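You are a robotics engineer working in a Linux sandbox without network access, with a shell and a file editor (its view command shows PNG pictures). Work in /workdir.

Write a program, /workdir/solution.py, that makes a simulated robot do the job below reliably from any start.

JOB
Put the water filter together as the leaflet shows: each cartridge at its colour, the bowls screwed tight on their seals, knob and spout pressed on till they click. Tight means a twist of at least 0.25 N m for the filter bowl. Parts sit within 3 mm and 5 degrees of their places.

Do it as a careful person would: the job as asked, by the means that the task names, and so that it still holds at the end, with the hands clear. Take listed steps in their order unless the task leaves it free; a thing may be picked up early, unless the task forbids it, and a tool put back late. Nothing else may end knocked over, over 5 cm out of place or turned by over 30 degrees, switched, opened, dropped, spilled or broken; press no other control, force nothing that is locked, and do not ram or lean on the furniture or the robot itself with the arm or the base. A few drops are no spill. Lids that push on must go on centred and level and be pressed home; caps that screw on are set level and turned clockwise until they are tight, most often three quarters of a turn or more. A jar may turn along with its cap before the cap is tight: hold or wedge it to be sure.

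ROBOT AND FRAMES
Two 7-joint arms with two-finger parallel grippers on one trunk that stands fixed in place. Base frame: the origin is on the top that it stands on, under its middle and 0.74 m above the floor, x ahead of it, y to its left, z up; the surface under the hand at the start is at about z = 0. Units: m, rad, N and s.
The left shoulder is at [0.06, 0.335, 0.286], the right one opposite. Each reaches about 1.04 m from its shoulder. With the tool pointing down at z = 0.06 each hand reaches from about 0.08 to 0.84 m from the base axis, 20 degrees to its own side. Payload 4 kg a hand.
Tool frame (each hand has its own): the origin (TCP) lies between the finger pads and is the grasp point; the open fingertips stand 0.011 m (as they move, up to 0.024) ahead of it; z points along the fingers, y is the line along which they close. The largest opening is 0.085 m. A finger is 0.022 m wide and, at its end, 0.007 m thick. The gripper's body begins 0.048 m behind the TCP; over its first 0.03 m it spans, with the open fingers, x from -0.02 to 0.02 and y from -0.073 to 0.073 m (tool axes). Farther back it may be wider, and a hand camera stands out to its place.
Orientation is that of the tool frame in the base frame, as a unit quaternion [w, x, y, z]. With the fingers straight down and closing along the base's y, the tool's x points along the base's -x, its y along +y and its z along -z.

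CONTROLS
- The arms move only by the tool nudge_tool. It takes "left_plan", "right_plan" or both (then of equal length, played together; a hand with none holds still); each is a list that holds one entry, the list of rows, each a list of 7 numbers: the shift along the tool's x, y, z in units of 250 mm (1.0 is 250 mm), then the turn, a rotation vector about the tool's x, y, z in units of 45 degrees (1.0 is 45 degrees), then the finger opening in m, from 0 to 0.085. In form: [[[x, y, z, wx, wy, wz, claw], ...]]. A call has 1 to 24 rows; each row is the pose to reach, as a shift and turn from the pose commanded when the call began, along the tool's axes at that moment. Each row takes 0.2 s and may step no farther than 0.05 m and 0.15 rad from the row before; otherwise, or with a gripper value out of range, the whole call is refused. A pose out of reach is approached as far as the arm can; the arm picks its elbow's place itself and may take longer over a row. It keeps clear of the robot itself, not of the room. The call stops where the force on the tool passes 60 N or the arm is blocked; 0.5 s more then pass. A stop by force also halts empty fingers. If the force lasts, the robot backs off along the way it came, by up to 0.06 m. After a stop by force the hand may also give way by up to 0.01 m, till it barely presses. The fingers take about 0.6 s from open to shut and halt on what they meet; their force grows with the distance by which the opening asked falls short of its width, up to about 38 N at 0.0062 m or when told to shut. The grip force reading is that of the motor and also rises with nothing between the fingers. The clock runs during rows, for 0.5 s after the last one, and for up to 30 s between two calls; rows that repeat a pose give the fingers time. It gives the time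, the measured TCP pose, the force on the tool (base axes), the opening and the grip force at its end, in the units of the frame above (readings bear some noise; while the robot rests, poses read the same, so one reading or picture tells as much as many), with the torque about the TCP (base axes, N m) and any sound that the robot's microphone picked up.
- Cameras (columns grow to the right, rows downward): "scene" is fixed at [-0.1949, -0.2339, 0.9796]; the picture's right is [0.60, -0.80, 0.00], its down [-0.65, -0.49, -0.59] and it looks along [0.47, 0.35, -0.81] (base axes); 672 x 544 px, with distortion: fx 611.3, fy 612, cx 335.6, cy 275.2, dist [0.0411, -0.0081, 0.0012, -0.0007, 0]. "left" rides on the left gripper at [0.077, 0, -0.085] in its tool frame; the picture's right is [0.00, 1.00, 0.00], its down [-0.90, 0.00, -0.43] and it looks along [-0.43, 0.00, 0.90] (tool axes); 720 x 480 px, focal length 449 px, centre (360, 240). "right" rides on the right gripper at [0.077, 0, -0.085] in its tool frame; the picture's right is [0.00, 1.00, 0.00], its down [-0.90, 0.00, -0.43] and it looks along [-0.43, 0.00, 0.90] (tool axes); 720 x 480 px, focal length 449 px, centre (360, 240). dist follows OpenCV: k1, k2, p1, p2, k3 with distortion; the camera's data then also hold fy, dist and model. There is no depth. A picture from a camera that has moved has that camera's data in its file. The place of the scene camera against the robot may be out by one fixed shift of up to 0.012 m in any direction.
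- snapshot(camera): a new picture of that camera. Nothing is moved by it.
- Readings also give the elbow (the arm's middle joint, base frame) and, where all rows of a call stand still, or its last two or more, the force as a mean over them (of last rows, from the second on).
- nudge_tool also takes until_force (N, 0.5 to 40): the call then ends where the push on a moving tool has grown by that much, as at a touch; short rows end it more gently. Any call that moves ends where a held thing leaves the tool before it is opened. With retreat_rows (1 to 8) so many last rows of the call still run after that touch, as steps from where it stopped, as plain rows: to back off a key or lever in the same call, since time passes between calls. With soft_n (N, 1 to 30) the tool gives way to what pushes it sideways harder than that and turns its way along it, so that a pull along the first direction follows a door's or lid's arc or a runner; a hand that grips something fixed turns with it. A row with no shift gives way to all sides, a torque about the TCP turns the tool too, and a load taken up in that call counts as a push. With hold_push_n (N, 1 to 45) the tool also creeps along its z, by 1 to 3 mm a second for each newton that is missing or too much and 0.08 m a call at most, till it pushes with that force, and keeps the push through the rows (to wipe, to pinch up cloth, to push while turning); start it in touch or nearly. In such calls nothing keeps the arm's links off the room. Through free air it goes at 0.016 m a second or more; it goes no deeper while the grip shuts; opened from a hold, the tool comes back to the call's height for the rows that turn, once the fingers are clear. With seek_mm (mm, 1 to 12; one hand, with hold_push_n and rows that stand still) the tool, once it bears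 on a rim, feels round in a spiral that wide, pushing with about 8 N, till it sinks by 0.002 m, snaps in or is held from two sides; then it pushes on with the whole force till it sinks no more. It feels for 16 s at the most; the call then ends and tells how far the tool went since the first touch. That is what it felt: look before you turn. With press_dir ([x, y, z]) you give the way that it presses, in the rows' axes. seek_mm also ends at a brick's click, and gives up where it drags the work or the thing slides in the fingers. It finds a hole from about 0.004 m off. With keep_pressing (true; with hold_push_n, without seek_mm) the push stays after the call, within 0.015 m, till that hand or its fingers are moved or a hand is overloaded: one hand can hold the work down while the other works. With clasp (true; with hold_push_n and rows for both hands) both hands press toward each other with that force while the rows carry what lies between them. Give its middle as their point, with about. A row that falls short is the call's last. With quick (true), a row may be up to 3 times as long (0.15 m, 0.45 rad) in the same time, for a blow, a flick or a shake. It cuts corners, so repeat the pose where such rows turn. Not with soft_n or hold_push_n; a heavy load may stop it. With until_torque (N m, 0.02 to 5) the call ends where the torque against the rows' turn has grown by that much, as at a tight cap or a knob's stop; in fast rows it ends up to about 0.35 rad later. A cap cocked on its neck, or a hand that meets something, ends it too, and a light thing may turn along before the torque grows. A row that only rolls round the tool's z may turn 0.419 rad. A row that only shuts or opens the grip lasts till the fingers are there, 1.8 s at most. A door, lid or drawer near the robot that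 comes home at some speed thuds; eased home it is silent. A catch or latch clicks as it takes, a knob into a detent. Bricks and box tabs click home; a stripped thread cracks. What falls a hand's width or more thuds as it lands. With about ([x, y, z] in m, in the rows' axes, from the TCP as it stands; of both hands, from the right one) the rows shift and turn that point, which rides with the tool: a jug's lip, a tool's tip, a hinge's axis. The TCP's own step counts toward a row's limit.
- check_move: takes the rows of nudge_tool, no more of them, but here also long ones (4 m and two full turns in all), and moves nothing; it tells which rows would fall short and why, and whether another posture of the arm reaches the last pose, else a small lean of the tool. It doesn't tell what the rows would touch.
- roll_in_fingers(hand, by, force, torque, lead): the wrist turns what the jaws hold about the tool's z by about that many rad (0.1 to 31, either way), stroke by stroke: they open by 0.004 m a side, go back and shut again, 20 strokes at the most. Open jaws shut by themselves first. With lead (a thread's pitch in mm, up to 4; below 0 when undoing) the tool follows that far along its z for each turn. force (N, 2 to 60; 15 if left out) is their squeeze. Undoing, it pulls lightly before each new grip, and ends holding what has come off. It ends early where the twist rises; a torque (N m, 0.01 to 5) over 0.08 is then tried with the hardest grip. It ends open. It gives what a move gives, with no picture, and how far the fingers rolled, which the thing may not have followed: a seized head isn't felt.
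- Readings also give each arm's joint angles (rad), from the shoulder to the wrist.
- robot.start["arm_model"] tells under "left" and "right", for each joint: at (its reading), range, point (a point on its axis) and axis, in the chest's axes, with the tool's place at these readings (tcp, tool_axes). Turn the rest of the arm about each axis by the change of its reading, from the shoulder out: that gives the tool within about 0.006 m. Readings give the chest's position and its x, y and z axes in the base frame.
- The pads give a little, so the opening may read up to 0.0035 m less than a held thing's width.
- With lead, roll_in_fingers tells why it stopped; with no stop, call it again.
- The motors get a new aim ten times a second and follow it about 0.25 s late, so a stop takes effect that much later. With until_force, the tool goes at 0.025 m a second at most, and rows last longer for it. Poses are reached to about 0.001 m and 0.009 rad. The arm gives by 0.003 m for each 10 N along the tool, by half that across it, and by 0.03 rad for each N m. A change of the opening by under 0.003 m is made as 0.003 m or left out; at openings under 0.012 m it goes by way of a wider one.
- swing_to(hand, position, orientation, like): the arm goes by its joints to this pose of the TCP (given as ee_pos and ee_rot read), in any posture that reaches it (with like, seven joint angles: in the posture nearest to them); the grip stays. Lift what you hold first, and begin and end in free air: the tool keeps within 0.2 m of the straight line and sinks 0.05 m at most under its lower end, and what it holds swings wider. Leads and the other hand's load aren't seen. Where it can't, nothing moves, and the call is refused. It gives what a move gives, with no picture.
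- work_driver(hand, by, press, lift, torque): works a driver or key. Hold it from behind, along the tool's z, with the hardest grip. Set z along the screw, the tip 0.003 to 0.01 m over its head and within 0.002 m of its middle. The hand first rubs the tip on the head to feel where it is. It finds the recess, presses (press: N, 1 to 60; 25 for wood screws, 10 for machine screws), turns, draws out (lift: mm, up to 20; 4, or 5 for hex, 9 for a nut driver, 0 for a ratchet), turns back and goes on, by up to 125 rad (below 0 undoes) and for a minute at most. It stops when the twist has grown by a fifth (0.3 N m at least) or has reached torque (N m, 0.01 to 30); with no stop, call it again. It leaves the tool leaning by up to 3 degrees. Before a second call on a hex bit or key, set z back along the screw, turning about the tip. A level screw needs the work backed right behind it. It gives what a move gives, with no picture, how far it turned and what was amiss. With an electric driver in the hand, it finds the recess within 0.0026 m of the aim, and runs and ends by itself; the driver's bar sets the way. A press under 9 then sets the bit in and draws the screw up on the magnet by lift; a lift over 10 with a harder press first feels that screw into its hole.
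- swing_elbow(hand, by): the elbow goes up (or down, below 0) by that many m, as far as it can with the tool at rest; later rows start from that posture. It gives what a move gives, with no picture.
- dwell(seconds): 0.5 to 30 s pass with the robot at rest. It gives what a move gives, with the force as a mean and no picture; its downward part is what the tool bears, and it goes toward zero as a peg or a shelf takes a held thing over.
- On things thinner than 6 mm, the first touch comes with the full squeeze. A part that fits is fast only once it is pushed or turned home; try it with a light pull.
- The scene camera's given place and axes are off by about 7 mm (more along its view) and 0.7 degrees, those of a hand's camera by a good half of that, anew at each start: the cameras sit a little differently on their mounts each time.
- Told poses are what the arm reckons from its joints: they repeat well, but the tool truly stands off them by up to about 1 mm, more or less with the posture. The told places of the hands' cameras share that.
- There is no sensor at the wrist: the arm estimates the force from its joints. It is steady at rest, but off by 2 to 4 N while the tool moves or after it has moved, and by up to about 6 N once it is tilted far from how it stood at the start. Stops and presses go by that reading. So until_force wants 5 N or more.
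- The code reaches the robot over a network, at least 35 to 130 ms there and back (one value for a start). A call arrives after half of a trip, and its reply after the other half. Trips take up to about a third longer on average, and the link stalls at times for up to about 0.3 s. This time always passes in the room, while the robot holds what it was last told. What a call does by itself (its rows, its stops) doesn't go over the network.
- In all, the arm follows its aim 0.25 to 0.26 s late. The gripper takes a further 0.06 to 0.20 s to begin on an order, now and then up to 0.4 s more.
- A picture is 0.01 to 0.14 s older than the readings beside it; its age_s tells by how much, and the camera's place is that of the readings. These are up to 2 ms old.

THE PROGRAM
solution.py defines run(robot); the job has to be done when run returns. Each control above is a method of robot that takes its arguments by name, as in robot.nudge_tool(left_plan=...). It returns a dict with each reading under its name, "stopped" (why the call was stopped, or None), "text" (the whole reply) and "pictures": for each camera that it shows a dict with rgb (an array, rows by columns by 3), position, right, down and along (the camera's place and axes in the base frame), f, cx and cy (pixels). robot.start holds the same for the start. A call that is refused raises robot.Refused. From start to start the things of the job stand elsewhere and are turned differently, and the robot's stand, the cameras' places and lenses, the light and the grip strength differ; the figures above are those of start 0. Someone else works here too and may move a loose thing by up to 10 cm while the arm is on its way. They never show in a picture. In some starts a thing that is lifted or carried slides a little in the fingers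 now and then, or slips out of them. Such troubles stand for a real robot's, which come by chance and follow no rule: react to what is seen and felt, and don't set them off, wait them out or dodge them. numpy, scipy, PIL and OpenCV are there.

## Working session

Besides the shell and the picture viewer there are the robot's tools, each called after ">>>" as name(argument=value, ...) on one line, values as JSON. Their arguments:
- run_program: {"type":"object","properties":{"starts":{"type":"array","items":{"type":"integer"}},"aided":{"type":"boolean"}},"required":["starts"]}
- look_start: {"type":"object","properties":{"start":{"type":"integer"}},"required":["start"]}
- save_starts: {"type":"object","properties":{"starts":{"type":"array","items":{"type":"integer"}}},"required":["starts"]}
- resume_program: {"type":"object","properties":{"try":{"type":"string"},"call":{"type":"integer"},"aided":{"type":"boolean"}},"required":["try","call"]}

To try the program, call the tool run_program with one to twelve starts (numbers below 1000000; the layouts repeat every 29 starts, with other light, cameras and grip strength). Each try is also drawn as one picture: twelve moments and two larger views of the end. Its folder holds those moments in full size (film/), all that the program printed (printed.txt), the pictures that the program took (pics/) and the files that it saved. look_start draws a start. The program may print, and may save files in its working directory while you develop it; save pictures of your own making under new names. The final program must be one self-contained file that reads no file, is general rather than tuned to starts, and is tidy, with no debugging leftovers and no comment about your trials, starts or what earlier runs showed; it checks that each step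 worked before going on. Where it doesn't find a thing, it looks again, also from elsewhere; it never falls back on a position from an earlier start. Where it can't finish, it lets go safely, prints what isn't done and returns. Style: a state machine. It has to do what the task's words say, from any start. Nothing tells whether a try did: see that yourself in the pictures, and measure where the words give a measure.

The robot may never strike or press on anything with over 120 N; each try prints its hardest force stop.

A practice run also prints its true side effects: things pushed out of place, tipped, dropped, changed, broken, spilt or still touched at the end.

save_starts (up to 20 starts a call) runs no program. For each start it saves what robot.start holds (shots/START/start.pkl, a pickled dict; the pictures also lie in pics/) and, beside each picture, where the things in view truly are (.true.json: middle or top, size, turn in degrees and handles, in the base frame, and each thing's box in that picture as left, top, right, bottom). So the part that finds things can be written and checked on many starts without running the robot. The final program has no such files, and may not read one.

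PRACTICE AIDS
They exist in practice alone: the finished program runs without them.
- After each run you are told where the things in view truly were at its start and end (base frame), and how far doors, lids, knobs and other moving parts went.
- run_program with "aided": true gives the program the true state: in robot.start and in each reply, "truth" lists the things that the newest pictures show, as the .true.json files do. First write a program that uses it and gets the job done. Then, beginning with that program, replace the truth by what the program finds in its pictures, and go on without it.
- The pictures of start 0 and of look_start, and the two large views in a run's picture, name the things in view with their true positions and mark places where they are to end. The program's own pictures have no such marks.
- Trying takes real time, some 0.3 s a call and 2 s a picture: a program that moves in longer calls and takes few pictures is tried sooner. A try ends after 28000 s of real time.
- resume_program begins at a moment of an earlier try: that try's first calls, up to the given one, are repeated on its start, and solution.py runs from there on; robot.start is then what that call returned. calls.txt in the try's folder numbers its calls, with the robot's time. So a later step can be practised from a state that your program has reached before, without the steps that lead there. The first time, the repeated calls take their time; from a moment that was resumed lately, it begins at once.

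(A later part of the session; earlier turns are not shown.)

```bash
cd /workdir; cat src/55_plans.py src/50_scene.py
```

```text
# ---------------------------------------------------------------- how the parts are handled

# A hold that costs STANDING or more only serves to stand the spout in its socket, and from SHIFTING on to shift it.
STANDING, SHIFTING = 3.0, 4.0


def hold(point, tilt, back=0.0, yaw=0.0, cant=0.0):
    """A tool pose in a part's frame: it points at a point, tilted (degrees) about the line along which it closes."""
    axes = lean(math.radians(cant)) @ spin(math.radians(yaw)) @ lean(math.radians(tilt)) @ DOWNWARD
    return pose(point, axes) @ pose([0.0, 0.0, -back])


def axial_holds(*rows):
    """Holds on a part's axis, from rows of height, tilt, setback and cost; the camera goes to either side."""
    return [(hold(height * UP, sign * tilt, back), cost + 0.2 * (sign > 0 and tilt > 20))
            for height, tilt, back, cost in rows for sign in ((1, -1) if tilt % 180 else (1,))]


def lying_holds(kind, heights, tilts):
    """Holds that shift a part which lies on its side; their fingertips stay just clear of the table."""
    rows = []
    for height, tilt, room in itertools.product(heights, tilts, (0.0045, 0.011)):
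        angle = math.radians(tilt)
        reach = min((kind.radius - room - 0.01 * abs(math.cos(angle))) / math.sin(angle), 0.02)
        if reach + 0.01 * abs(math.cos(angle)) > 0.006:
            rows.append((height, tilt, 0.024 - reach, SHIFTING + 20 * abs(height - kind.length / 2) - 50 * reach + 1))
    return axial_holds(*rows)


def tube_holds():
    """Holds across the spout's tube, all along it and from every side at which the hand is clear of the rest."""
    holds, balls = [], hand_balls(0.028)
    for i, side, back in itertools.product(range(3, 40, 6), np.arange(12) * np.pi / 6, (0.013, 0.0215)):
        section = pose(SPOUT.line[i], lean(heading((SPOUT.line[i + 1] - SPOUT.line[i - 1])[[2, 0]])) @ spin(side))
        holds += [(section @ hold(np.zeros(3), tilt, back), SHIFTING + 60 * back + i / 40) for tilt in (-90, 90)]
    return [(tool, cost) for tool, cost in holds
            if clearance(carry(tool, balls[:, :3]), balls[:, 3], SPOUT.solids(pose())) > 0.004]


class Handling:
    """How a kind of part is held and set onto the head.

    The fingers come in at opening and read one of the widths on the part. The part's end first meets the head at
    height entry and comes to rest in the pose seat, or at most slack higher; once it is fast, it stands at height home.
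    """

    def __init__(self, holds, opening, widths, entry, seat, home, slack, margin=0.002):
        self.holds, self.costs = np.array([item[0] for item in holds]), np.array([item[1] for item in holds])
        self.opening, self.widths, self.entry, self.seat, self.home = opening, np.array(widths), entry, seat, home
        self.slack, self.margin = slack, margin


CARTRIDGE_HANDLING = Handling(
    axial_holds((0.09, 0, 0, 0), (0.088, 15, 0, 0.2), (0.085, 30, 0, 0.5), (0.082, 45, 0, 0.9), (0.074, 40, 0.009, 1.3),
                (0.074, 50, 0.009, 1.2), (0.086, 50, 0.009, 1.4), (0.08, 62, 0.009, 1.6), (0.07, 90, 0.008, 2.0))
    + lying_holds(CARTRIDGES["white"], (0.012, 0.035, 0.06, 0.08, 0.097), (35, 50, 70, 90)),
    0.05, [0.034], 0.06, pose(DECK * UP), DECK, 0.011)
HANDLING = {
    SEAL: Handling(
        [(hold([SEAL.WALL, 0.0, 0.0025], tilt, 0.022 + 0.0002 * abs(tilt), yaw, cant), abs(tilt) / 8 + abs(cant) / 30)
         for tilt in (0, -12, 12, -24, 24) for yaw in (-90, 90) for cant in (0, -7, 7)],
        0.017, [0.006], 0.06, pose(0.0477 * UP, lean(-0.1)), DECK + 0.0005, 0.005, margin=-0.0005),
    **{kind: CARTRIDGE_HANDLING for kind in CARTRIDGES.values()},
    BOWL: Handling(
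        axial_holds((0.089, 0, 0, 0), (0.089, 15, 0, 0.2), (0.087, 30, 0, 0.4), (0.083, 40, 0, 0.7),
                    (0.072, 50, 0, 0.6), (0.085, 50, 0, 0.7), (0.085, 62, 0, 1.1), (0.085, 75, 0, 1.6),
                    (0.06, 90, 0, 2.0), (0.03, 130, 0, 2.0), (0.018, 180, 0, 2.0), (0.092, 22, 0.006, 2.2),
                    (0.09, 35, 0.012, 2.2), (0.085, 60, 0.012, 2.2), (0.07, 85, 0.012, 2.6))
        + lying_holds(BOWL, (0.02, 0.055, 0.095), (40, 65, 90, 115, 140)),
        0.072, [0.055], DECK + 0.104, pose(0.0485 * UP), 0.0395, 0.012),
    KNOB: Handling(
        axial_holds((0.0125, 0, 0.0145, 0), (0.0145, 15, 0.0145, 0.4), (0.016, 30, 0.016, 0.8), (0.014, 50, 0.018, 1.5),
                    (0.0125, 90, 0.014, 2.0), (0.011, 130, 0.018, 2.0), (0.0125, 180, 0.0145, 2.0))
        + [(hold([aside, 0.0, 0.0125], 0, 0.0145), 1.5) for aside in (-0.005, 0.005)]
        + [(hold(KNOB.middle, 0, back, yaw, 90), SHIFTING + 50 * back) for yaw in (-90, 90) for back in (0.015, 0.021)]
        + lying_holds(KNOB, [0.0125], (35, 52, 70, 110, 128, 145)),
        0.042, [0.027, 0.025], 0.053, pose(0.043 * UP), 0.042, 0.005, margin=0.0015),
    SPOUT: Handling(
        [(hold([0.008, 0.0, 0.128], tilt, 0.0, yaw), abs(tilt) / 25 + yaw / 120) for tilt in (0, -15, 15, -30, 30)
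         for yaw in (0, 180)]
        + [(hold(0.036 * UP, sign * tilt, back, yaw), cost) for sign in (-1, 1) for yaw in (-90, 90)
           for tilt, back, cost in ((50, 0.0235, 3.0), (65, 0.021, 3.3))]
        + tube_holds(),
        0.028, [0.008, 0.017], 0.056, pose(0.0368 * UP), 0.0355, 0.009, margin=0.0005),
}
SPINS = pose(axes=spin(np.arange(24) * np.pi / 12))
APPROACH = np.array([0.0, 0.02, 0.04, 0.06])
HOVER = 0.025
GOOSENECK = pose(axes=spin(-np.pi / 2))


def alike(kind, frame):
    """All the frames that describe a part at this pose equally well."""
    if kind is SPOUT:
        return frame[None]
    if kind is SEAL and slant(frame) > 0.14:
        return frame @ pose(axes=spin(heading(frame[2, :2]) + np.array([-0.2, 0.0, 0.2])))
    frames = [frame, turned_over(kind, frame)] if kind in CARTRIDGES.values() else [frame]
    return np.concatenate([item @ pose(axes=spin(heading(item[2, :2]))) @ SPINS for item in frames])


def backed(tools, distances):
    """Tool poses drawn back along their own z; a list of distances adds an axis."""
    steps = pose(np.multiply.outer(-np.asarray(distances), UP))
    return (tools[..., None, :, :] if np.ndim(distances) else tools) @ steps


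class Move:
    """A way to bring a part from one frame to another: the arm, its hold, and how high the part goes over each."""

    def __init__(self, arm, grasp, source, lift, target, drop):
        self.arm, self.grasp, self.source, self.lift, self.target, self.drop = arm, grasp, source, lift, target, drop


def centred(grasp, planned):
    """A measured hold, less what the closing fingers take out: they bring the part midway and square between them."""
    off = inverse(planned) @ grasp
    return planned @ pose(origin(off) * [1, 0, 1], lean(turn_vector(off[:3, :3])[1]))


def held_balls(kind, grasp):
    balls = kind.balls()
    return np.column_stack([carry(inverse(grasp), balls[:, :3]), balls[:, 3]])


def stations(arm, kind, frames, height, solids, holds):
    """The cost and the posture of each hold (rows) on a part at each frame (columns), with room to come and go."""
    handling = HANDLING[kind]
    tools = frames @ holds[:, None]
    poses = np.concatenate([backed(tools, APPROACH), raised(tools[:, :, None], np.array([0.5, 1.0]) * height)], axis=2)
    shut = arm.hand_gap(tools, [TABLE], handling.widths[0], NO_LOAD) > handling.margin
    cost, postures = np.full(shut.shape, np.inf), np.zeros(shut.shape + (7,))
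    cost[shut], postures[shut] = arm.strain(poses[shut], solids, handling.opening, margin=handling.margin)
    return cost, postures


def moves(arms, kind, frame, targets, drop, solids, dearest=np.inf):
    """Yields the moves that bring a part from its frame to one of the targets, the easiest first."""
    handling, sources, lift, options = HANDLING[kind], alike(kind, frame), 0.05, []
    holds, costs = handling.holds[handling.costs < dearest], handling.costs[handling.costs < dearest]
    for arm in arms:
        picks, pick_postures = stations(arm, kind, sources, lift, solids, holds)
        usable = np.flatnonzero(np.isfinite(picks).any(axis=1))
        if not len(usable):
            continue
        sets, set_postures = stations(arm, kind, targets, drop, solids, holds[usable])
        for row, h in enumerate(usable):
            way = np.abs(pick_postures[h][:, None] - set_postures[row]) @ [2, 1, 1, 1, 1, 1, 0.7]
            cost = costs[h] + picks[h][:, None] + sets[row] + 0.12 * way + 0.4 * arm.parked
            for i, j in zip(*np.unravel_index(np.argsort(cost, axis=None)[:2], cost.shape)):
                if np.isfinite(cost[i, j]):
                    options.append((cost[i, j], Move(arm, holds[h], sources[i], lift, targets[j], drop)))
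    for _, move in sorted(options, key=lambda option: option[0]):
        yield move


def prying(seal, board):
    """Tool paths that grip a seal across its boss and rock it up and sideways until one side stands free."""
    stages = [(0.0, 0, 0.0), (0.001, 6, 0.0013), (0.002, 12, 0.0022), (0.005, 15, 0.0022), (0.008, 18, 0.0022),
              (0.011, 20, 0.0015)]
    rocking = np.array([pose([shift, 0.0, rise], lean(math.radians(angle))) for shift, angle, rise in stages])
    choices = list(itertools.product((-1, 1), np.arange(-6, 6) * np.pi / 12, (-90, 90), (0, -12, 12, -24, 24)))
    paths = [pose(carry(seal, SEAL.middle), board[:3, :3] @ spin(side * np.pi / 2 + skew))
             @ rocking @ hold(np.zeros(3), tilt, 0.0155, yaw) for side, skew, yaw, tilt in choices]
    return np.array(paths), np.array([1.5 * abs(skew) + abs(tilt) / 10 for _, skew, _, tilt in choices])


def dragging(kind, frame, shift):
    """Tool paths on which the shut fingertips come down on a part's thickest piece, draw it along and rise again."""
    rod = max(kind.solids(frame), key=lambda solid: solid.radius)
    top = np.append(rod.middle[:2], rod.corners()[:, 2].max())
    tilts, bearings, rolls = (grid.ravel() for grid in np.meshgrid([0.0, 0.35, 0.7], np.arange(8), np.arange(4)))
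    axes = spin(heading(shift) + bearings * np.pi / 4) @ lean(tilts) @ DOWNWARD @ spin(rolls * np.pi / 2)
    way = np.vstack([0.05 * UP, np.outer(np.linspace(0.0, 1.0, 5), shift), shift + 0.05 * UP])
    return shifted(backed(pose(top, axes), fingertip(0.0))[:, None], way), 3 * tilts


def shoving(seal, neck):
    """Tool paths on which the shut fingertips come down beside a seal, push its low side to the neck and rise again."""
    offset, rolls = (origin(seal) - neck) * [1, 1, 0], np.arange(4)
    outside = norm(offset) + SEAL.radius + 0.004
    way = np.array([(outside, 0.05), (outside, 0.0), (0.0262, 0.0), (0.033, 0.0), (0.033, 0.05)]) @ [unit(offset), UP]
    tips = neck + np.outer(np.where(rolls % 2, 0.007, 0.011), unit(offset)) + (DECK + 0.0015) * UP
    tools = backed(pose(tips, spin(heading(offset) + rolls * np.pi / 2) @ DOWNWARD), fingertip(0.0))
    return shifted(tools[:, None], way)


def drawing(spout, height):
    """Frames through which the spout leaves its holder.

    It is set upright and then leans as the light board would if it came along, so that the stem can't wedge.
    """
    upright = pose(carry(spout, 0.01 * UP) - 0.01 * UP, spin(heading(axis(spout, 0))))
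    rises = np.linspace(0.0, height, 7)
    return upright @ pose(np.outer(rises, UP), lean(-rises / norm(HOLDER - BOARD_END)))


def camera_over(eye, target):
    """The tool's pose for a picture from eye toward target, with the robot's forward direction up in it."""
    sight = unit(np.subtract(target, eye))
    right = unit(np.cross(sight, [1.0, 0.0, 0.0]))
    return pose(eye, np.column_stack([right, np.cross(sight, right), sight])) @ inverse(CAMERA_MOUNT)


def viewpoints(target, distance):
    """Camera poses that show a point a little above the picture's middle, with their slants and distances."""
    slants, bearings, rolls, spans = (grid.ravel() for grid in np.meshgrid(
        [0.1, 0.35, 0.6, 0.85], np.arange(10) * np.pi / 5, np.arange(8) * np.pi / 4, [distance, 1.35 * distance]))
    sights = spin(bearings) @ lean(slants) @ DOWNWARD @ spin(rolls)
    return pose(target - spans[:, None] * sights[..., 2], sights @ turn([-0.15, 0.0, 0.0])), slants, spans

# ---------------------------------------------------------------- what is known of the table

SURE, LIKELY = 0.6, 0.43
ELBOW_ROOM = 0.1


class Part:
    """One part: where it is (None while it is lost), whether it sits on the head, and how often it gave trouble."""

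    def __init__(self, kind):
        self.kind, self.frame, self.seated, self.troubles = kind, None, False, 0

    @property
    def middle(self):
        return carry(self.frame, self.kind.middle)


class Scene:
    """The things on the table. Hints are places at which a lost part may be, with their merit and its kind."""

    def __init__(self, rig):
        self.rig, self.hints = rig, []
        self.head = self.leaflet = self.board = None
        self.parts = [Part(kind) for kind in [SEAL] * 3 + list(CARTRIDGES.values()) + [BOWL] * 3 + [KNOB, SPOUT]]
        self.spout = self.parts[-1]

    def lose(self, part, place=None):
        self.hints.append((1.0, part.kind, part.middle if place is None else place))
        part.frame, part.seated = None, False

    def lost(self):
        return [part for part in self.parts if part.frame is None]

    def known(self):
        return [part for part in self.parts if part.frame is not None]

    def wall(self):
        """Whatever may stand behind the leaflet."""
        shoulders = carry(inverse(self.head), [arm.chain.shoulder for arm in self.rig.arms.values()])
        back = max(carry(inverse(self.head), origin(self.leaflet))[1] + 0.12, shoulders[:, 1].max() + ELBOW_ROOM)
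        return Block(self.head, [-1.0, back, 0.0], [1.0, back + 0.5, 1.2])

    def unknown_room(self):
        """Before the table is seen: the space above it, and a wall on each side, unless an arm already is there."""
        arms = self.rig.arms.values()
        beside = max(arm.chain.shoulder[1] for arm in arms) + ELBOW_ROOM
        walls = [Block(pose(axes=spin(bearing)), [distance, -1.0, 0.0], [distance + 0.5, 1.0, 1.2])
                 for bearing, distance in ((0.0, 0.68), (np.pi / 2, beside), (-np.pi / 2, beside))]
        return [Block(pose(), [0.1, -1.0, 0.0], [1.2, 1.0, 0.28])] + [
            wall for wall in walls
            if all(arm.hand_gap(arm.tool, [wall]) > 0.03 and arm.link_gap(arm.joints, [wall]) > -0.015 for arm in arms)]

    def solids(self, without=None):
        """All that the arms have to keep clear of."""
        if self.leaflet is None:
            return self.unknown_room()
        solids = [TABLE, self.wall()] + head_solids(self.head) + leaflet_solids(self.leaflet)
        solids += [] if self.board is None else board_solids(self.board)
        for part in self.parts:
            if part is not without and part.frame is not None:
                solids += part.kind.solids(part.frame)
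            elif part is not without:
                solids.append(Block(pose(), [-0.1, -1.0, 0.0], [1.2, 1.0, 0.06 + part.kind.length]))
        return solids

    def clutter(self, part, on_head=False):
        """What could hide a part in a picture, or pass for it."""
        on_head = on_head or part.kind is SEAL or part.frame is not None and self.over_head(part.middle)
        others = [other for other in self.known() if other is not part and other.kind is not SEAL]
        return (leaflet_solids(self.leaflet) + ([] if on_head else head_solids(self.head))
                + [solid for other in others for solid in other.kind.solids(other.frame)])

    def over_head(self, point):
        return head_solids(self.head)[0].distance(point * [1, 1, 0]) < 0.005

    def on_boss(self, seal):
        """Whether a seal lies flat round one of the board's bosses."""
        return slant(seal) < 0.14 and min(norm(carry(inverse(self.board), origin(seal)) - boss - SHOULDER * UP)
                                          for boss in BOSSES) < 0.005

    def in_holder(self, spout):
        """Whether the spout's stem is in the holder, be it only a little way."""
        offset = carry(inverse(self.board), origin(spout)) - HOLDER
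        return slant(spout) < 0.5 and norm(offset[:2]) < 0.015 and offset[2] < 0.04

    def borne(self, seal):
        """A seal's frame, lifted out of whatever it lies on."""
        frames, balls = raised(seal, np.arange(0.0, 0.005, 0.0005)), SEAL.balls()
        bearers = [TABLE] + board_solids(self.board) + head_solids(self.head)
        gaps = clearance(carry(frames, balls[:, :3]), balls[:, 3], bearers)
        return frames[np.argmax(gaps > -0.0012)]

    def update(self, views, bar=SURE):
        """Forgets the loose parts that are gone from their places in the views, and takes in those that show."""
        for part in self.known():
            if not part.seated:
                self.follow(part, views)
        kinds = dict.fromkeys(part.kind for part in self.lost() if part.kind is not SPOUT or self.board is not None)
        found = [(merit, kind, frame) for kind in kinds for merit, frame in self.finds(kind, views) if merit > LIKELY]
        for merit, kind, frame in sorted(found, key=lambda item: -item[0]):
            waiting = [part for part in self.lost() if part.kind is kind]
            if waiting and not self.taken(kind, frame):
                if merit > bar:
                    waiting[0].frame = frame
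                else:
                    self.hints.append((merit, kind, carry(frame, kind.middle)))
        if self.board is None:
            self.take_in_board(views)

    def follow(self, part, views):
        kind, clutter = part.kind, self.clutter(part)
        views = [view for view in views if in_sight(view, kind, part.frame, clutter) > 0.8]
        upright_spout = kind is SPOUT and slant(part.frame) < 0.5
        if views and not upright_spout and (before := likeness(views, kind, part.frame, clutter)) < 0.7:
            merit, frame = appraise(views, kind, part.frame, clutter)
            if merit < LIKELY:
                self.lose(part)
            elif likeness(views, kind, frame, clutter) > before + 0.15:
                part.frame = frame

    def finds(self, kind, views):
        """The merits and the frames of all that looks like such a part on the table."""
        clutter, cells = self.clutter(Part(kind), on_head=kind.layer != "grey"), self.cells()
        starts = rough_poses(views, kind, clutter)
        if kind is KNOB and self.board is not None:
            for floor, top in ((DECK, head_solids(self.head)[0]), (BOARD_TOP, board_solids(self.board)[0])):
                starts += [start for start in rough_poses(views, kind, clutter, floor)
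                           if top.distance(carry(start, kind.middle) * [1, 1, 0]) < 0.002]
        if kind is SPOUT:
            for upright in (self.board @ IN_HOLDER, self.head @ pose(SOCKET + HANDLING[SPOUT].home * UP)):
                starts += list(upright @ SPINS[::2])
        found = [(merit, frame) for merit, frame in candidates(views, kind, starts, clutter)
                 if norm((cells - carry(frame, kind.middle))[:, :2]).min() < 0.06]
        if self.board is not None and len(views) > 1 and not any(merit > SURE for merit, _ in found):
            if kind is SPOUT:
                found += candidates(views, kind, tumbled(views, clutter, self.solids(self.spout)), clutter)
            elif kind in CYLINDERS:
                starts = propped(views, kind, self.clutter(Part(kind)) + board_solids(self.board))
                found += [item for item in candidates(views, kind, starts, clutter) if leans(kind, item[1])]
        return [or_leaning(views, kind, merit, frame, clutter) if 0.3 < merit < SURE else (merit, frame)
                for merit, frame in found]

    def taken(self, kind, frame):
        """Whether a known part of the same colour already fills that place."""
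        return any(norm(part.middle - carry(frame, kind.middle)) < max(kind.radius, part.kind.radius) + 0.012
                   or clearance(carry(frame, kind.core), 0.0, part.kind.solids(part.frame)) < -0.005
                   for part in self.known() if part.kind.layer == kind.layer)

    def doubt(self):
        """A lost part may have been taken for another of its colour, so those count as lost too."""
        layers = {part.kind.layer for part in self.lost()}
        for part in self.known():
            if not part.seated and part.kind.layer in layers and part.kind not in (SEAL, SPOUT):
                self.lose(part)

    def take_in_board(self, views):
        """The spout first stands in its holder on the board, under the seals."""
        self.board = find_board(views, self.clutter(Part(BOWL)))
        if self.board is not None:
            self.spout.frame = self.board @ IN_HOLDER

    def move_board(self, board):
        """The light board is easily shifted, and the spout goes with it."""
        if self.spout.frame is not None and self.in_holder(self.spout.frame):
            self.spout.frame = board @ inverse(self.board) @ self.spout.frame
        self.board = board

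    def follow_board(self, views):
        clutter = self.clutter(Part(BOWL))
        board, share = max((fit_board(views, self.board, clutter, reach) for reach in (0.004, 0.016)),
                           key=lambda item: item[1])
        if share > 0.55:
            self.move_board(board)

    def follow_props(self, views):
        """Takes in where views from high up show the leaflet and the board; returns whether they show both."""
        leaflet, board = find_leaflet(views, self.head), find_board(views, self.clutter(Part(BOWL)), self.board)
        if seen := leaflet is not None and apart(leaflet, self.leaflet)[0] < 0.07:
            self.leaflet = leaflet
        if board is not None:
            self.move_board(board)
        return seen and board is not None

    def stretch(self, points):
        """How far points are from the nearer shoulder."""
        return np.min([norm(points - arm.chain.shoulder) for arm in self.rig.arms.values()], axis=0)

    def cells(self):
        """Places all over the table at which a part could be."""
        x, y = np.meshgrid(np.arange(-0.48, 0.67, 0.06), np.arange(-0.48, 0.4, 0.06))
        cells = carry(self.head, np.column_stack([x.ravel(), y.ravel(), np.full(x.size, 0.03)]))
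        return cells[(self.stretch(cells) < 1.04) & (cells[:, 0] > -0.06) & (self.wall().distance(cells) > 0)]

    def surroundings(self, part):
        """All that stands on the table besides a part, the robot's own feet included."""
        return self.solids(part)[1:] + MAST + [arm.chain.pedestal() for arm in self.rig.arms.values()]

    def free_spots(self, part, near, count):
        """Bare places on the table, round the head and near a point, where a part can be put down."""
        x, y = np.meshgrid(np.arange(-0.3, 0.46, 0.04), np.arange(-0.24, 0.13, 0.04))
        spots = carry(self.head, np.column_stack([x.ravel(), y.ravel(), 0 * x.ravel()]))
        needed = 0.03 + max(part.kind.length / 2, part.kind.radius)
        gap = clearance(spots[:, None] + 0.02 * UP, 0.0, self.surroundings(part), care=needed + 0.03)
        way, chosen = norm(spots - origin(self.head)) + norm(spots - near), []
        for i in np.argsort(0.1 * way + 0.1 * ramp(self.stretch(spots), 0.6, 0.8) - gap):
            if gap[i] > needed and spots[i, 0] > 0.15 and all(norm(spots[i] - spot) > 0.1 for spot in chosen):
                chosen.append(spots[i])
        return chosen[:count]

    def ways_out(self, part):
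        """Level shifts that take a part into the open, the best first; last, those on which it is turned aside."""
        shifts = np.concatenate([length * axis(self.head @ SPINS, 0) for length in (0.04, 0.08, 0.16, 0.24, 0.3)])
        frames, balls = shifted(part.frame, shifts[:, None] * np.linspace(0.0, 1.0, 13)[:, None]), part.kind.balls()
        gaps = clearance(carry(frames, balls[:, :3]), balls[:, 3], self.surroundings(part), care=0.03)
        rub = np.maximum(min(gaps[0, 0], 0.0) - 0.003 - gaps.min(axis=1), 0.0)
        useful = (rub < 0.024) & (gaps[:, -1] > min(gaps[0, 0] + 0.008, 0.025))
        remote = ramp(self.stretch(part.middle + shifts), 0.65, 1.05)
        cost = 8 * (norm(shifts) + remote) - 150 * gaps[:, -1] - 30 * gaps.mean(axis=1) + 10000 * rub
        return shifts[useful][np.argsort(cost[useful])]
```

```bash
cd /workdir; sed -n 1,380p src/60_job.py
```

```text
# ---------------------------------------------------------------- the job

SURVEY = [((0.38, 0.28, 0.62), (0.32, 0.34, 0.0)), ((0.36, 0.08, 0.58), (0.3, 0.0, 0.0)),
          ((0.5, 0.2, 0.62), (0.62, 0.12, 0.0)), ((0.45, 0.27, 0.6), (0.6, 0.45, 0.0))]
RESTS = [(1.4, 0.48), (0.7, 0.52), (0.0, 0.5), (-0.1, 0.5), (-0.2, 0.5), (-0.35, 0.52)]
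FAR_LOOKS = [(0.04, 0.36, 0.1), (0.06, 0.36, 0.35)]
NEAR_LOOKS = [(0.15, 0.15, 0.35), (0.15, 0.15, 0.35), (0.0, 0.17, 0.35), (-0.05, 0.17, 0.6)]
TIGHT = 0.55
MOST_TRIES = 18


class Step:
    """One line of the leaflet: a kind of part and its place on the head."""

    def __init__(self, name, kind, place):
        self.name, self.kind, self.place = name, kind, place
        self.part, self.done, self.tries, self.clicks = None, False, 0, 0


class Job:
    """A state machine: each state is a method that returns the next one. A setback leads to recover."""

    def __init__(self, robot):
        self.rig = Rig(robot)
        self.arms = list(self.rig.arms.values())
        self.scene = Scene(self.rig)
        self.views, self.head_views, self.heads, self.steps, self.unseen = [], {}, {}, [], None
        self.rough = list(self.arms)
        self.step = self.move = None
        self.setbacks = 0

    def run(self):
        state = self.survey
        while state:
            try:
                state = state()
            except Setback as setback:
                print(f"Setback in {state.__name__}: {setback}.")
                self.setbacks += 1
                if self.step:
                    self.step.part.troubles += 1
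                if isinstance(setback, Slip):
                    self.dropped()
                state = self.recover if self.setbacks < 60 else self.finish

    def dropped(self):
        """A part that has slipped out over its place may have fallen into it; any other is lost."""
        part, move = self.step.part, self.move
        held = move.arm.tool @ inverse(move.grasp)
        self.scene.lose(part, carry(held, part.kind.middle) * [1, 1, 0])
        if self.on_head(held) and self.on_head(move.target) and part.kind is not SPOUT:
            part.frame, part.seated = move.target, True

    # ------------------------------------------------------------ getting about

    def park(self, arm):
        """Puts an arm up and out of the other's way."""
        solids, outward = self.scene.solids(), np.sign(arm.chain.shoulder[1])
        for bearing, height in RESTS:
            foot = pose(arm.chain.shoulder * [1, 1, 0], spin(outward * bearing))
            rest = foot @ pose([0.32, 0.0, height], spin(np.pi) @ DOWNWARD)
            if not arm.parked and arm.hand_gap(rest, solids) > 0.02:
                arm.parked = arm.travel(rest, solids)
        if not arm.parked:
            raise Setback(f"the {arm.name} arm finds no way to a resting place")

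    def go(self, arm, goal, without=None):
        self.park(arm.other)
        if not arm.travel(goal, self.scene.solids(without)):
            raise Setback(f"the {arm.name} hand has no clear way")

    def look(self, arms, target, distance, slant_wanted, earlier=(), variety=0.0):
        """A picture of a point by the first arm that can take one, from another side than the earlier ones.

        What the other hand holds is seen from its side, along the line on which the fingers close.
        """
        solids, holders = self.scene.solids(), [arm for arm in self.arms if len(arm.load)]
        cameras, slants, spans = viewpoints(target, distance)
        wish = 2 * np.abs(slants - slant_wanted) + 2 * (spans / distance - 1)
        sights = unit(origin(cameras) - target)
        if earlier:
            aside = [np.arccos(np.clip(sights @ unit(origin(view.camera) - target), -1, 1)) for view in earlier]
            turned = [apart(cameras, view.camera)[1] for view in earlier]
            wish += 4 * ramp(np.min(aside, axis=0), 0.5, 0.0) + variety * ramp(np.min(turned, axis=0), 1.2, 0.0)
        for holder in holders:
            solids = solids + holder.chain.solids(holder.joints)
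            wish += 5 * (1 - np.abs(sights @ axis(holder.tool, 1)))
        hiding = [solid for solid in solids + MAST if solid.distance(target) > 0.012 and solid.bound < 0.5]
        lines = target + sights[:, None] * np.linspace(0.04, distance, 8)[:, None]
        wish += 4 * ramp(clearance(lines, 0.0, hiding), 0.03, 0.0)
        tools = cameras @ inverse(CAMERA_MOUNT)
        for arm in arms:
            strain, postures = arm.strain(tools[:, None], solids, FULL_OPENING, margin=0.02 + 0.02 * len(holders))
            cost = wish + strain + 0.2 * np.abs(postures - arm.joints).sum(axis=1)
            for i in np.argsort(cost)[:min(6, np.isfinite(cost).sum())]:
                if not holders:
                    self.park(arm.other)
                arm.opening = FULL_OPENING
                if arm.travel(tools[i], solids):
                    return arm.snapshot()
        raise Setback("no camera can be brought to see the place")

    def overview(self, views):
        """Adds pictures from high up to a list, and yields it after each from the third on."""
        arms = sorted(self.arms, key=lambda arm: -abs(arm.tool[1, 3]))
        for (number, stop), arm in itertools.product(enumerate(SURVEY), arms):
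            side, arm.opening = [1, np.sign(arm.chain.shoulder[1]), 1], FULL_OPENING
            stop = np.add(stop, self.rig.whim * self.rig.chance.uniform(-0.03, 0.03, (2, 3)) * [1, 1, 0])
            if number:
                arm.other.travel(camera_over(*(np.array(SURVEY[0]) * side * [1, -1, 1])), self.scene.solids())
            if arm.travel(camera_over(*(stop * side)), self.scene.solids()):
                views.append(arm.snapshot())
            if number and views:
                yield views

    def handiest(self, *points):
        """The arms, the one that reaches the points more easily first."""
        def cost(arm):
            stretch = max(abs(norm((point - arm.chain.shoulder)[:2]) - 0.36) for point in points)
            return stretch + 0.06 * arm.parked + 0.3 * self.rig.whim * self.rig.chance.random()

        return sorted(self.arms, key=cost)

    def withdraw(self, arm, height):
        """Lifts a hand straight up, or else back along its fingers."""
        if arm.tool[2, 3] < height:
            solids, rise = self.scene.solids(self.step and self.step.part), height - arm.tool[2, 3]
            for goal in (raised(arm.tool, rise), backed(arm.tool, min(rise, 0.08))):
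                path = between(arm.tool, goal, np.linspace(0.0, 1.0, 6))
                gaps = arm.hand_gap(path, solids)
                if gaps.min() > min(gaps[0], 0.004) - 0.002 and arm.passable(path):
                    arm.slide(goal)
                    return

    def spot(self, arm, height=0.0):
        """The present step's place on the head, as this arm measures it."""
        return self.heads[arm] @ pose(self.step.place + height * UP)

    # ------------------------------------------------------------ states that take stock

    def survey(self):
        """Pictures from high up, until they show the head and the leaflet; a second round is taken from elsewhere."""
        scene = self.scene
        scene.head = scene.leaflet = None
        self.views, self.rig.whim = [], min(0.5 * self.setbacks, 2.0)
        for views in self.overview(self.views):
            if (head := find_head(views)) is not None:
                scene.head, scene.leaflet = head, find_leaflet(views, head)
                if scene.leaflet is not None:
                    return self.take_stock
        raise Setback("the head and the leaflet were not both found")

    def look_round(self):
        """Where a part has gone astray, the leaflet or the board may have been pushed aside as well."""
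        for views in self.overview([]):
            if self.scene.follow_props(views):
                break
        return self.search

    def calibrate(self, arm, stops):
        """A hand looks at the head from several sides, which tells where the head is and how the camera sits."""
        views, lens = self.head_views.setdefault(arm, []), arm.lens
        for x, distance, tilt in stops:
            try:
                views.append(self.look([arm], carry(self.scene.head, [x, 0.0, 0.05]), distance, tilt, views, 3.0))
            except Setback as setback:
                print(f"The {arm.name} hand leaves out a look at the head: {setback}.")
        if len(views) < 2:
            raise Setback(f"the {arm.name} camera can't be brought to see the head")
        head = self.heads.get(arm, fit(views[:1], HEAD_STAGES, self.scene.head, FLAT_PLAY)[0])
        for _ in range(2):
            head, share = fit(views, HEAD_STAGES, pose(origin(head) * [1, 1, 0], head[:3, :3]),
                              [0.01, 0.01, 0.0002, 0.0, 0.0, 0.03], calibrate=True)
        if share < 0.65:
            views.clear()
            arm.lens = lens
            raise Setback(f"the {arm.name} camera's pictures of the head don't agree")
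        self.heads[arm] = self.scene.head = head
        return views

    def take_stock(self):
        """Reads the necks' colours, lists the steps, and notes the parts that the pictures so far show."""
        for arm in self.handiest(origin(self.scene.head)):
            self.views += self.calibrate(arm, FAR_LOOKS)
        colours = neck_colours(self.views, self.scene.head)
        if colours is None:
            raise Setback("the necks' colours can't be told")
        necks = sorted(colours, key=lambda colour: -norm(carry(self.scene.head, colours[colour])))
        self.steps = [Step(f"{kind.name} at the {colour} neck", kind, colours[colour])
                      for kinds in ([SEAL] * 3, [CARTRIDGES[colour] for colour in necks], [BOWL] * 3)
                      for kind, colour in zip(kinds, necks)]
        self.steps += [Step("knob", KNOB, STEM), Step("spout", SPOUT, SOCKET)]
        self.scene.update(self.views)
        self.unseen = self.scene.cells()
        for view in self.views:
            self.unseen = self.unseen[~view.shows(self.unseen, 0.06)]
        self.views.clear()
        return self.search

    def search(self):
        """Looks for the lost parts: from two sides where there is a hint of one, else all over the table."""
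        scene = self.scene
        last = max(scene.hints, key=lambda hint: hint[0], default=(0.0, None, origin(scene.head)))[2]
        for number, tilt in enumerate((0.15, 0.5, 0.3)):
            if number == 1:
                scene.doubt()
            self.rig.whim = float(number)
            unseen, self.unseen, visited = scene.cells() if self.unseen is None else self.unseen, None, []
            while scene.lost() and len(unseen):
                wanted = [part.kind for part in scene.lost()]
                hints = [(merit, place) for merit, kind, place in scene.hints
                         if kind in wanted and all(norm(place - other) > 0.05 for other in visited)]
                if hints:
                    target, looks = max(hints, key=lambda hint: hint[0])[1], [(0.32, tilt), (0.32, 0.6)]
                    visited.append(target)
                else:
                    company = (norm(unseen[:, None] - unseen) < 0.15).sum(axis=1)
                    target, looks = unseen[np.argmax(company - 45 * norm(unseen - last))], [(0.4, tilt)]
                    looks += [(0.4, 0.7 - tilt)] * (number > 0)
                unseen, views = unseen[norm(unseen - target) > 0.08], []
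                with contextlib.suppress(Setback):
                    for distance, slant_wanted in looks:
                        views.append(self.look(self.handiest(target), target, distance, slant_wanted, views))
                        unseen = unseen[~views[-1].shows(unseen, 0.06)]
                if views:
                    scene.update(views, SURE - 0.05 * number)
        self.rig.whim = 0.0
        return self.finish if scene.lost() else self.choose

    def look_closer(self):
        """Once all that stands on the table is known, a hand can go near the head and measure finely."""
        arm = min(self.rough, key=lambda arm: arm.parked)
        self.calibrate(arm, NEAR_LOOKS).clear()
        self.rough.remove(arm)
        return self.choose

    def choose(self):
        """Takes up the first step that is not done, with the part that is at its place, or else a near one."""
        if self.scene.lost():
            return self.look_round
        self.scene.hints.clear()
        if self.rough:
            return self.look_closer
        step = next((step for step in self.steps if not step.done), None)
        if step is None or step.tries >= MOST_TRIES:
            return self.finish
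        self.step, self.rig.whim = step, min(0.5 * max(step.tries - 1, 0), 2.0)
        step.tries += 1
        if step.part and step.part.seated:
            return self.check

        def cost(part):
            way = norm((part.middle - carry(self.scene.head, step.place))[:2])
            return -1.0 if way < 0.03 else way + 0.3 * part.troubles - 0.7 * (part is step.part)

        step.part = min((part for part in self.scene.parts if part.kind is step.kind and not part.seated), key=cost)
        return self.examine

    def examine(self):
        """Measures the part from two sides, or from more while the pictures leave a doubt."""
        scene, part, kind = self.scene, self.step.part, self.step.kind
        arms, views, place = self.handiest(part.middle, carry(scene.head, self.step.place)), [], part.middle
        for tilt in (0.2, 0.6, 0.7, 0.45):
            views.append(self.look(arms, part.middle, 0.24 + kind.length / 2, tilt, views))
            scene.update(views[-1:])
            if scene.lost() or norm(part.middle - place) > 0.025:
                return self.look_round
            if len(views) > 1:
                if kind in (SEAL, SPOUT):
                    scene.follow_board(views)
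                merit, frame, sure = measure(views, kind, part.frame, scene.clutter(part))
                part.frame = scene.borne(frame) if kind is SEAL else frame
                if sure and merit > SURE:
                    break
        if merit < LIKELY:
            scene.lose(part)
            raise Setback(f"the pictures of the {kind.name} don't agree")
        return self.judge_seal if kind is SEAL else self.plan

    def judge_seal(self):
        """A seal lies round its boss, or free, or it has fallen round a neck, whose seal it then becomes."""
        part = self.step.part
        for step in self.steps:
            offset = carry(inverse(self.scene.head), origin(part.frame)) - step.place
            if step.kind is SEAL and not step.done and norm(offset[:2]) < 0.021:
                self.step.part = None
                self.step, step.part, part.seated = step, part, offset[2] < DECK + 0.003
                return self.check if part.seated else self.shove if norm(offset[:2]) > 0.004 else self.plan
        return self.loosen if self.scene.on_boss(part.frame) else self.plan

    # ------------------------------------------------------------ states that move a part

    def approach(self, arm, frame, grasp, opening, deeper=0.0):
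        """Brings the open fingers round a part, after a last look at it; returns its frame."""
        part, kind = self.step.part, self.step.kind
        arm.opening = opening
        self.go(arm, backed(frame @ grasp, APPROACH[-1]))
        view, clutter = arm.snapshot(), self.scene.clutter(part)
        if in_sight(view, kind, frame, clutter) > 0.35:
            if (offset := offset_from(view, kind, frame, clutter)) is None:
                raise Setback(f"the {kind.name} is not where it was")
            frame = part.frame = shifted(frame, offset)
        arm.settle(backed(frame @ grasp, APPROACH[-1] - 0.01))
        if arm.feel(backed(frame @ grasp, -deeper)) > 0.004 + deeper:
            raise Setback(f"the fingers met something on their way to the {kind.name}")
        if self.rig.reading["stopped"]:
            arm.slide(backed(arm.tool, 0.001))
        return frame

    def loosen(self):
        """A seal hugs its boss too closely to be pinched, so it is first rocked half off."""
        part = self.step.part
        flat = pose(origin(part.frame) * [1, 1, 0] + SHOULDER * UP)
        paths, costs = prying(flat, self.scene.board)
        poses = np.concatenate([backed(paths[:, 0], APPROACH[:0:-1]), paths, raised(paths[:, -1:], 0.04)], axis=1)
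        solids, options = self.scene.solids(part), []
        for arm in self.arms:
            strain, postures = arm.strain(poses, solids, 0.07)
            cost = costs + strain + 0.1 * np.abs(postures - arm.joints).sum(axis=1) + 0.4 * arm.parked
            options += [(cost[i], arm, paths[i]) for i in np.flatnonzero(np.isfinite(cost))]
        for _, arm, path in sorted(options, key=lambda option: option[0])[:30]:
            grasp = inverse(flat) @ path[0]
            if (next(self.onto_head(self.scene.borne(path[-1] @ inverse(grasp))), None)
                    and arm.has_way(arm.tool, backed(path[0], APPROACH[-1]), self.scene.solids())):
                break
        else:
            raise Setback("no hand can get at the seal")
        path = self.approach(arm, flat, grasp, 0.07) @ inverse(flat) @ path
        arm.settle(path[0])
        arm.grip(0.063)
        arm.grip(0.055)
        arm.nudge(path[1:])
        arm.grip(0.068)
        arm.slide(raised(arm.tool, 0.04))
        part.frame = path[-1] @ inverse(grasp)
        return self.examine

    def shove(self):
        """A seal that hangs askew on its neck leaves no room for a pinch, so it is pushed along until it drops."""
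        part = self.step.part
        for arm in self.handiest(part.middle):
            paths = shoving(part.frame, origin(self.spot(arm)))
            costs = arm.strain(paths, self.scene.solids(part), 0.0, margin=-0.001)[0]
            for path in paths[np.argsort(costs)[:np.isfinite(costs).sum()]]:
                self.park(arm.other)
                arm.opening = 0.0
                if arm.travel(path[0], self.scene.solids()):
                    arm.settle(raised(path[1], 0.025))
                    if arm.feel(path[1]) < 0.004:
                        arm.play(path[2:4], 0.002)
                    arm.slide(raised(arm.tool, 0.05), 0.015)
                    part.seated = True
                    return self.check
        return self.plan

    def onto_head(self, frame, any_turn=False):
        """The moves that bring the part from a frame to its place; the spout's gooseneck has to end over the knob."""
        step, handling = self.step, HANDLING[self.step.kind]
        turns = GOOSENECK[None] if step.kind is SPOUT and not any_turn else SPINS
        targets = self.scene.head @ pose(step.place) @ turns @ handling.seat
        drop, dearest = handling.entry + HOVER - handling.seat[2, 3], SHIFTING if any_turn else STANDING
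        return moves(self.arms, step.kind, frame, targets, drop, self.scene.solids(step.part), dearest)

    def plan(self):
        """Finds a move onto the head, or one to a place from which there is such a move, or else to any bare place."""
        kind, part, solids = self.step.kind, self.step.part, self.scene.solids(self.step.part)

        def by_the_way():
            if kind is SPOUT:
                yield from itertools.islice(self.onto_head(part.frame, any_turn=True), 6)
            spots = self.scene.free_spots(part, part.middle, 6)
            for spot in spots:
                for frame in shifted(kind.stagings, spot):
                    ways = moves(self.arms, kind, part.frame, alike(kind, frame), 0.05, solids)
                    ways = list(itertools.islice(ways, 2))
                    if ways and next(self.onto_head(frame, any_turn=kind is SPOUT), None):
                        yield from ways
            for spot in spots:
                frames = SPINS[::2] @ alike(kind, part.frame)[0]
                frames = np.array([kind.set_on(frame, spot + 0.004 * UP) for frame in frames])
```

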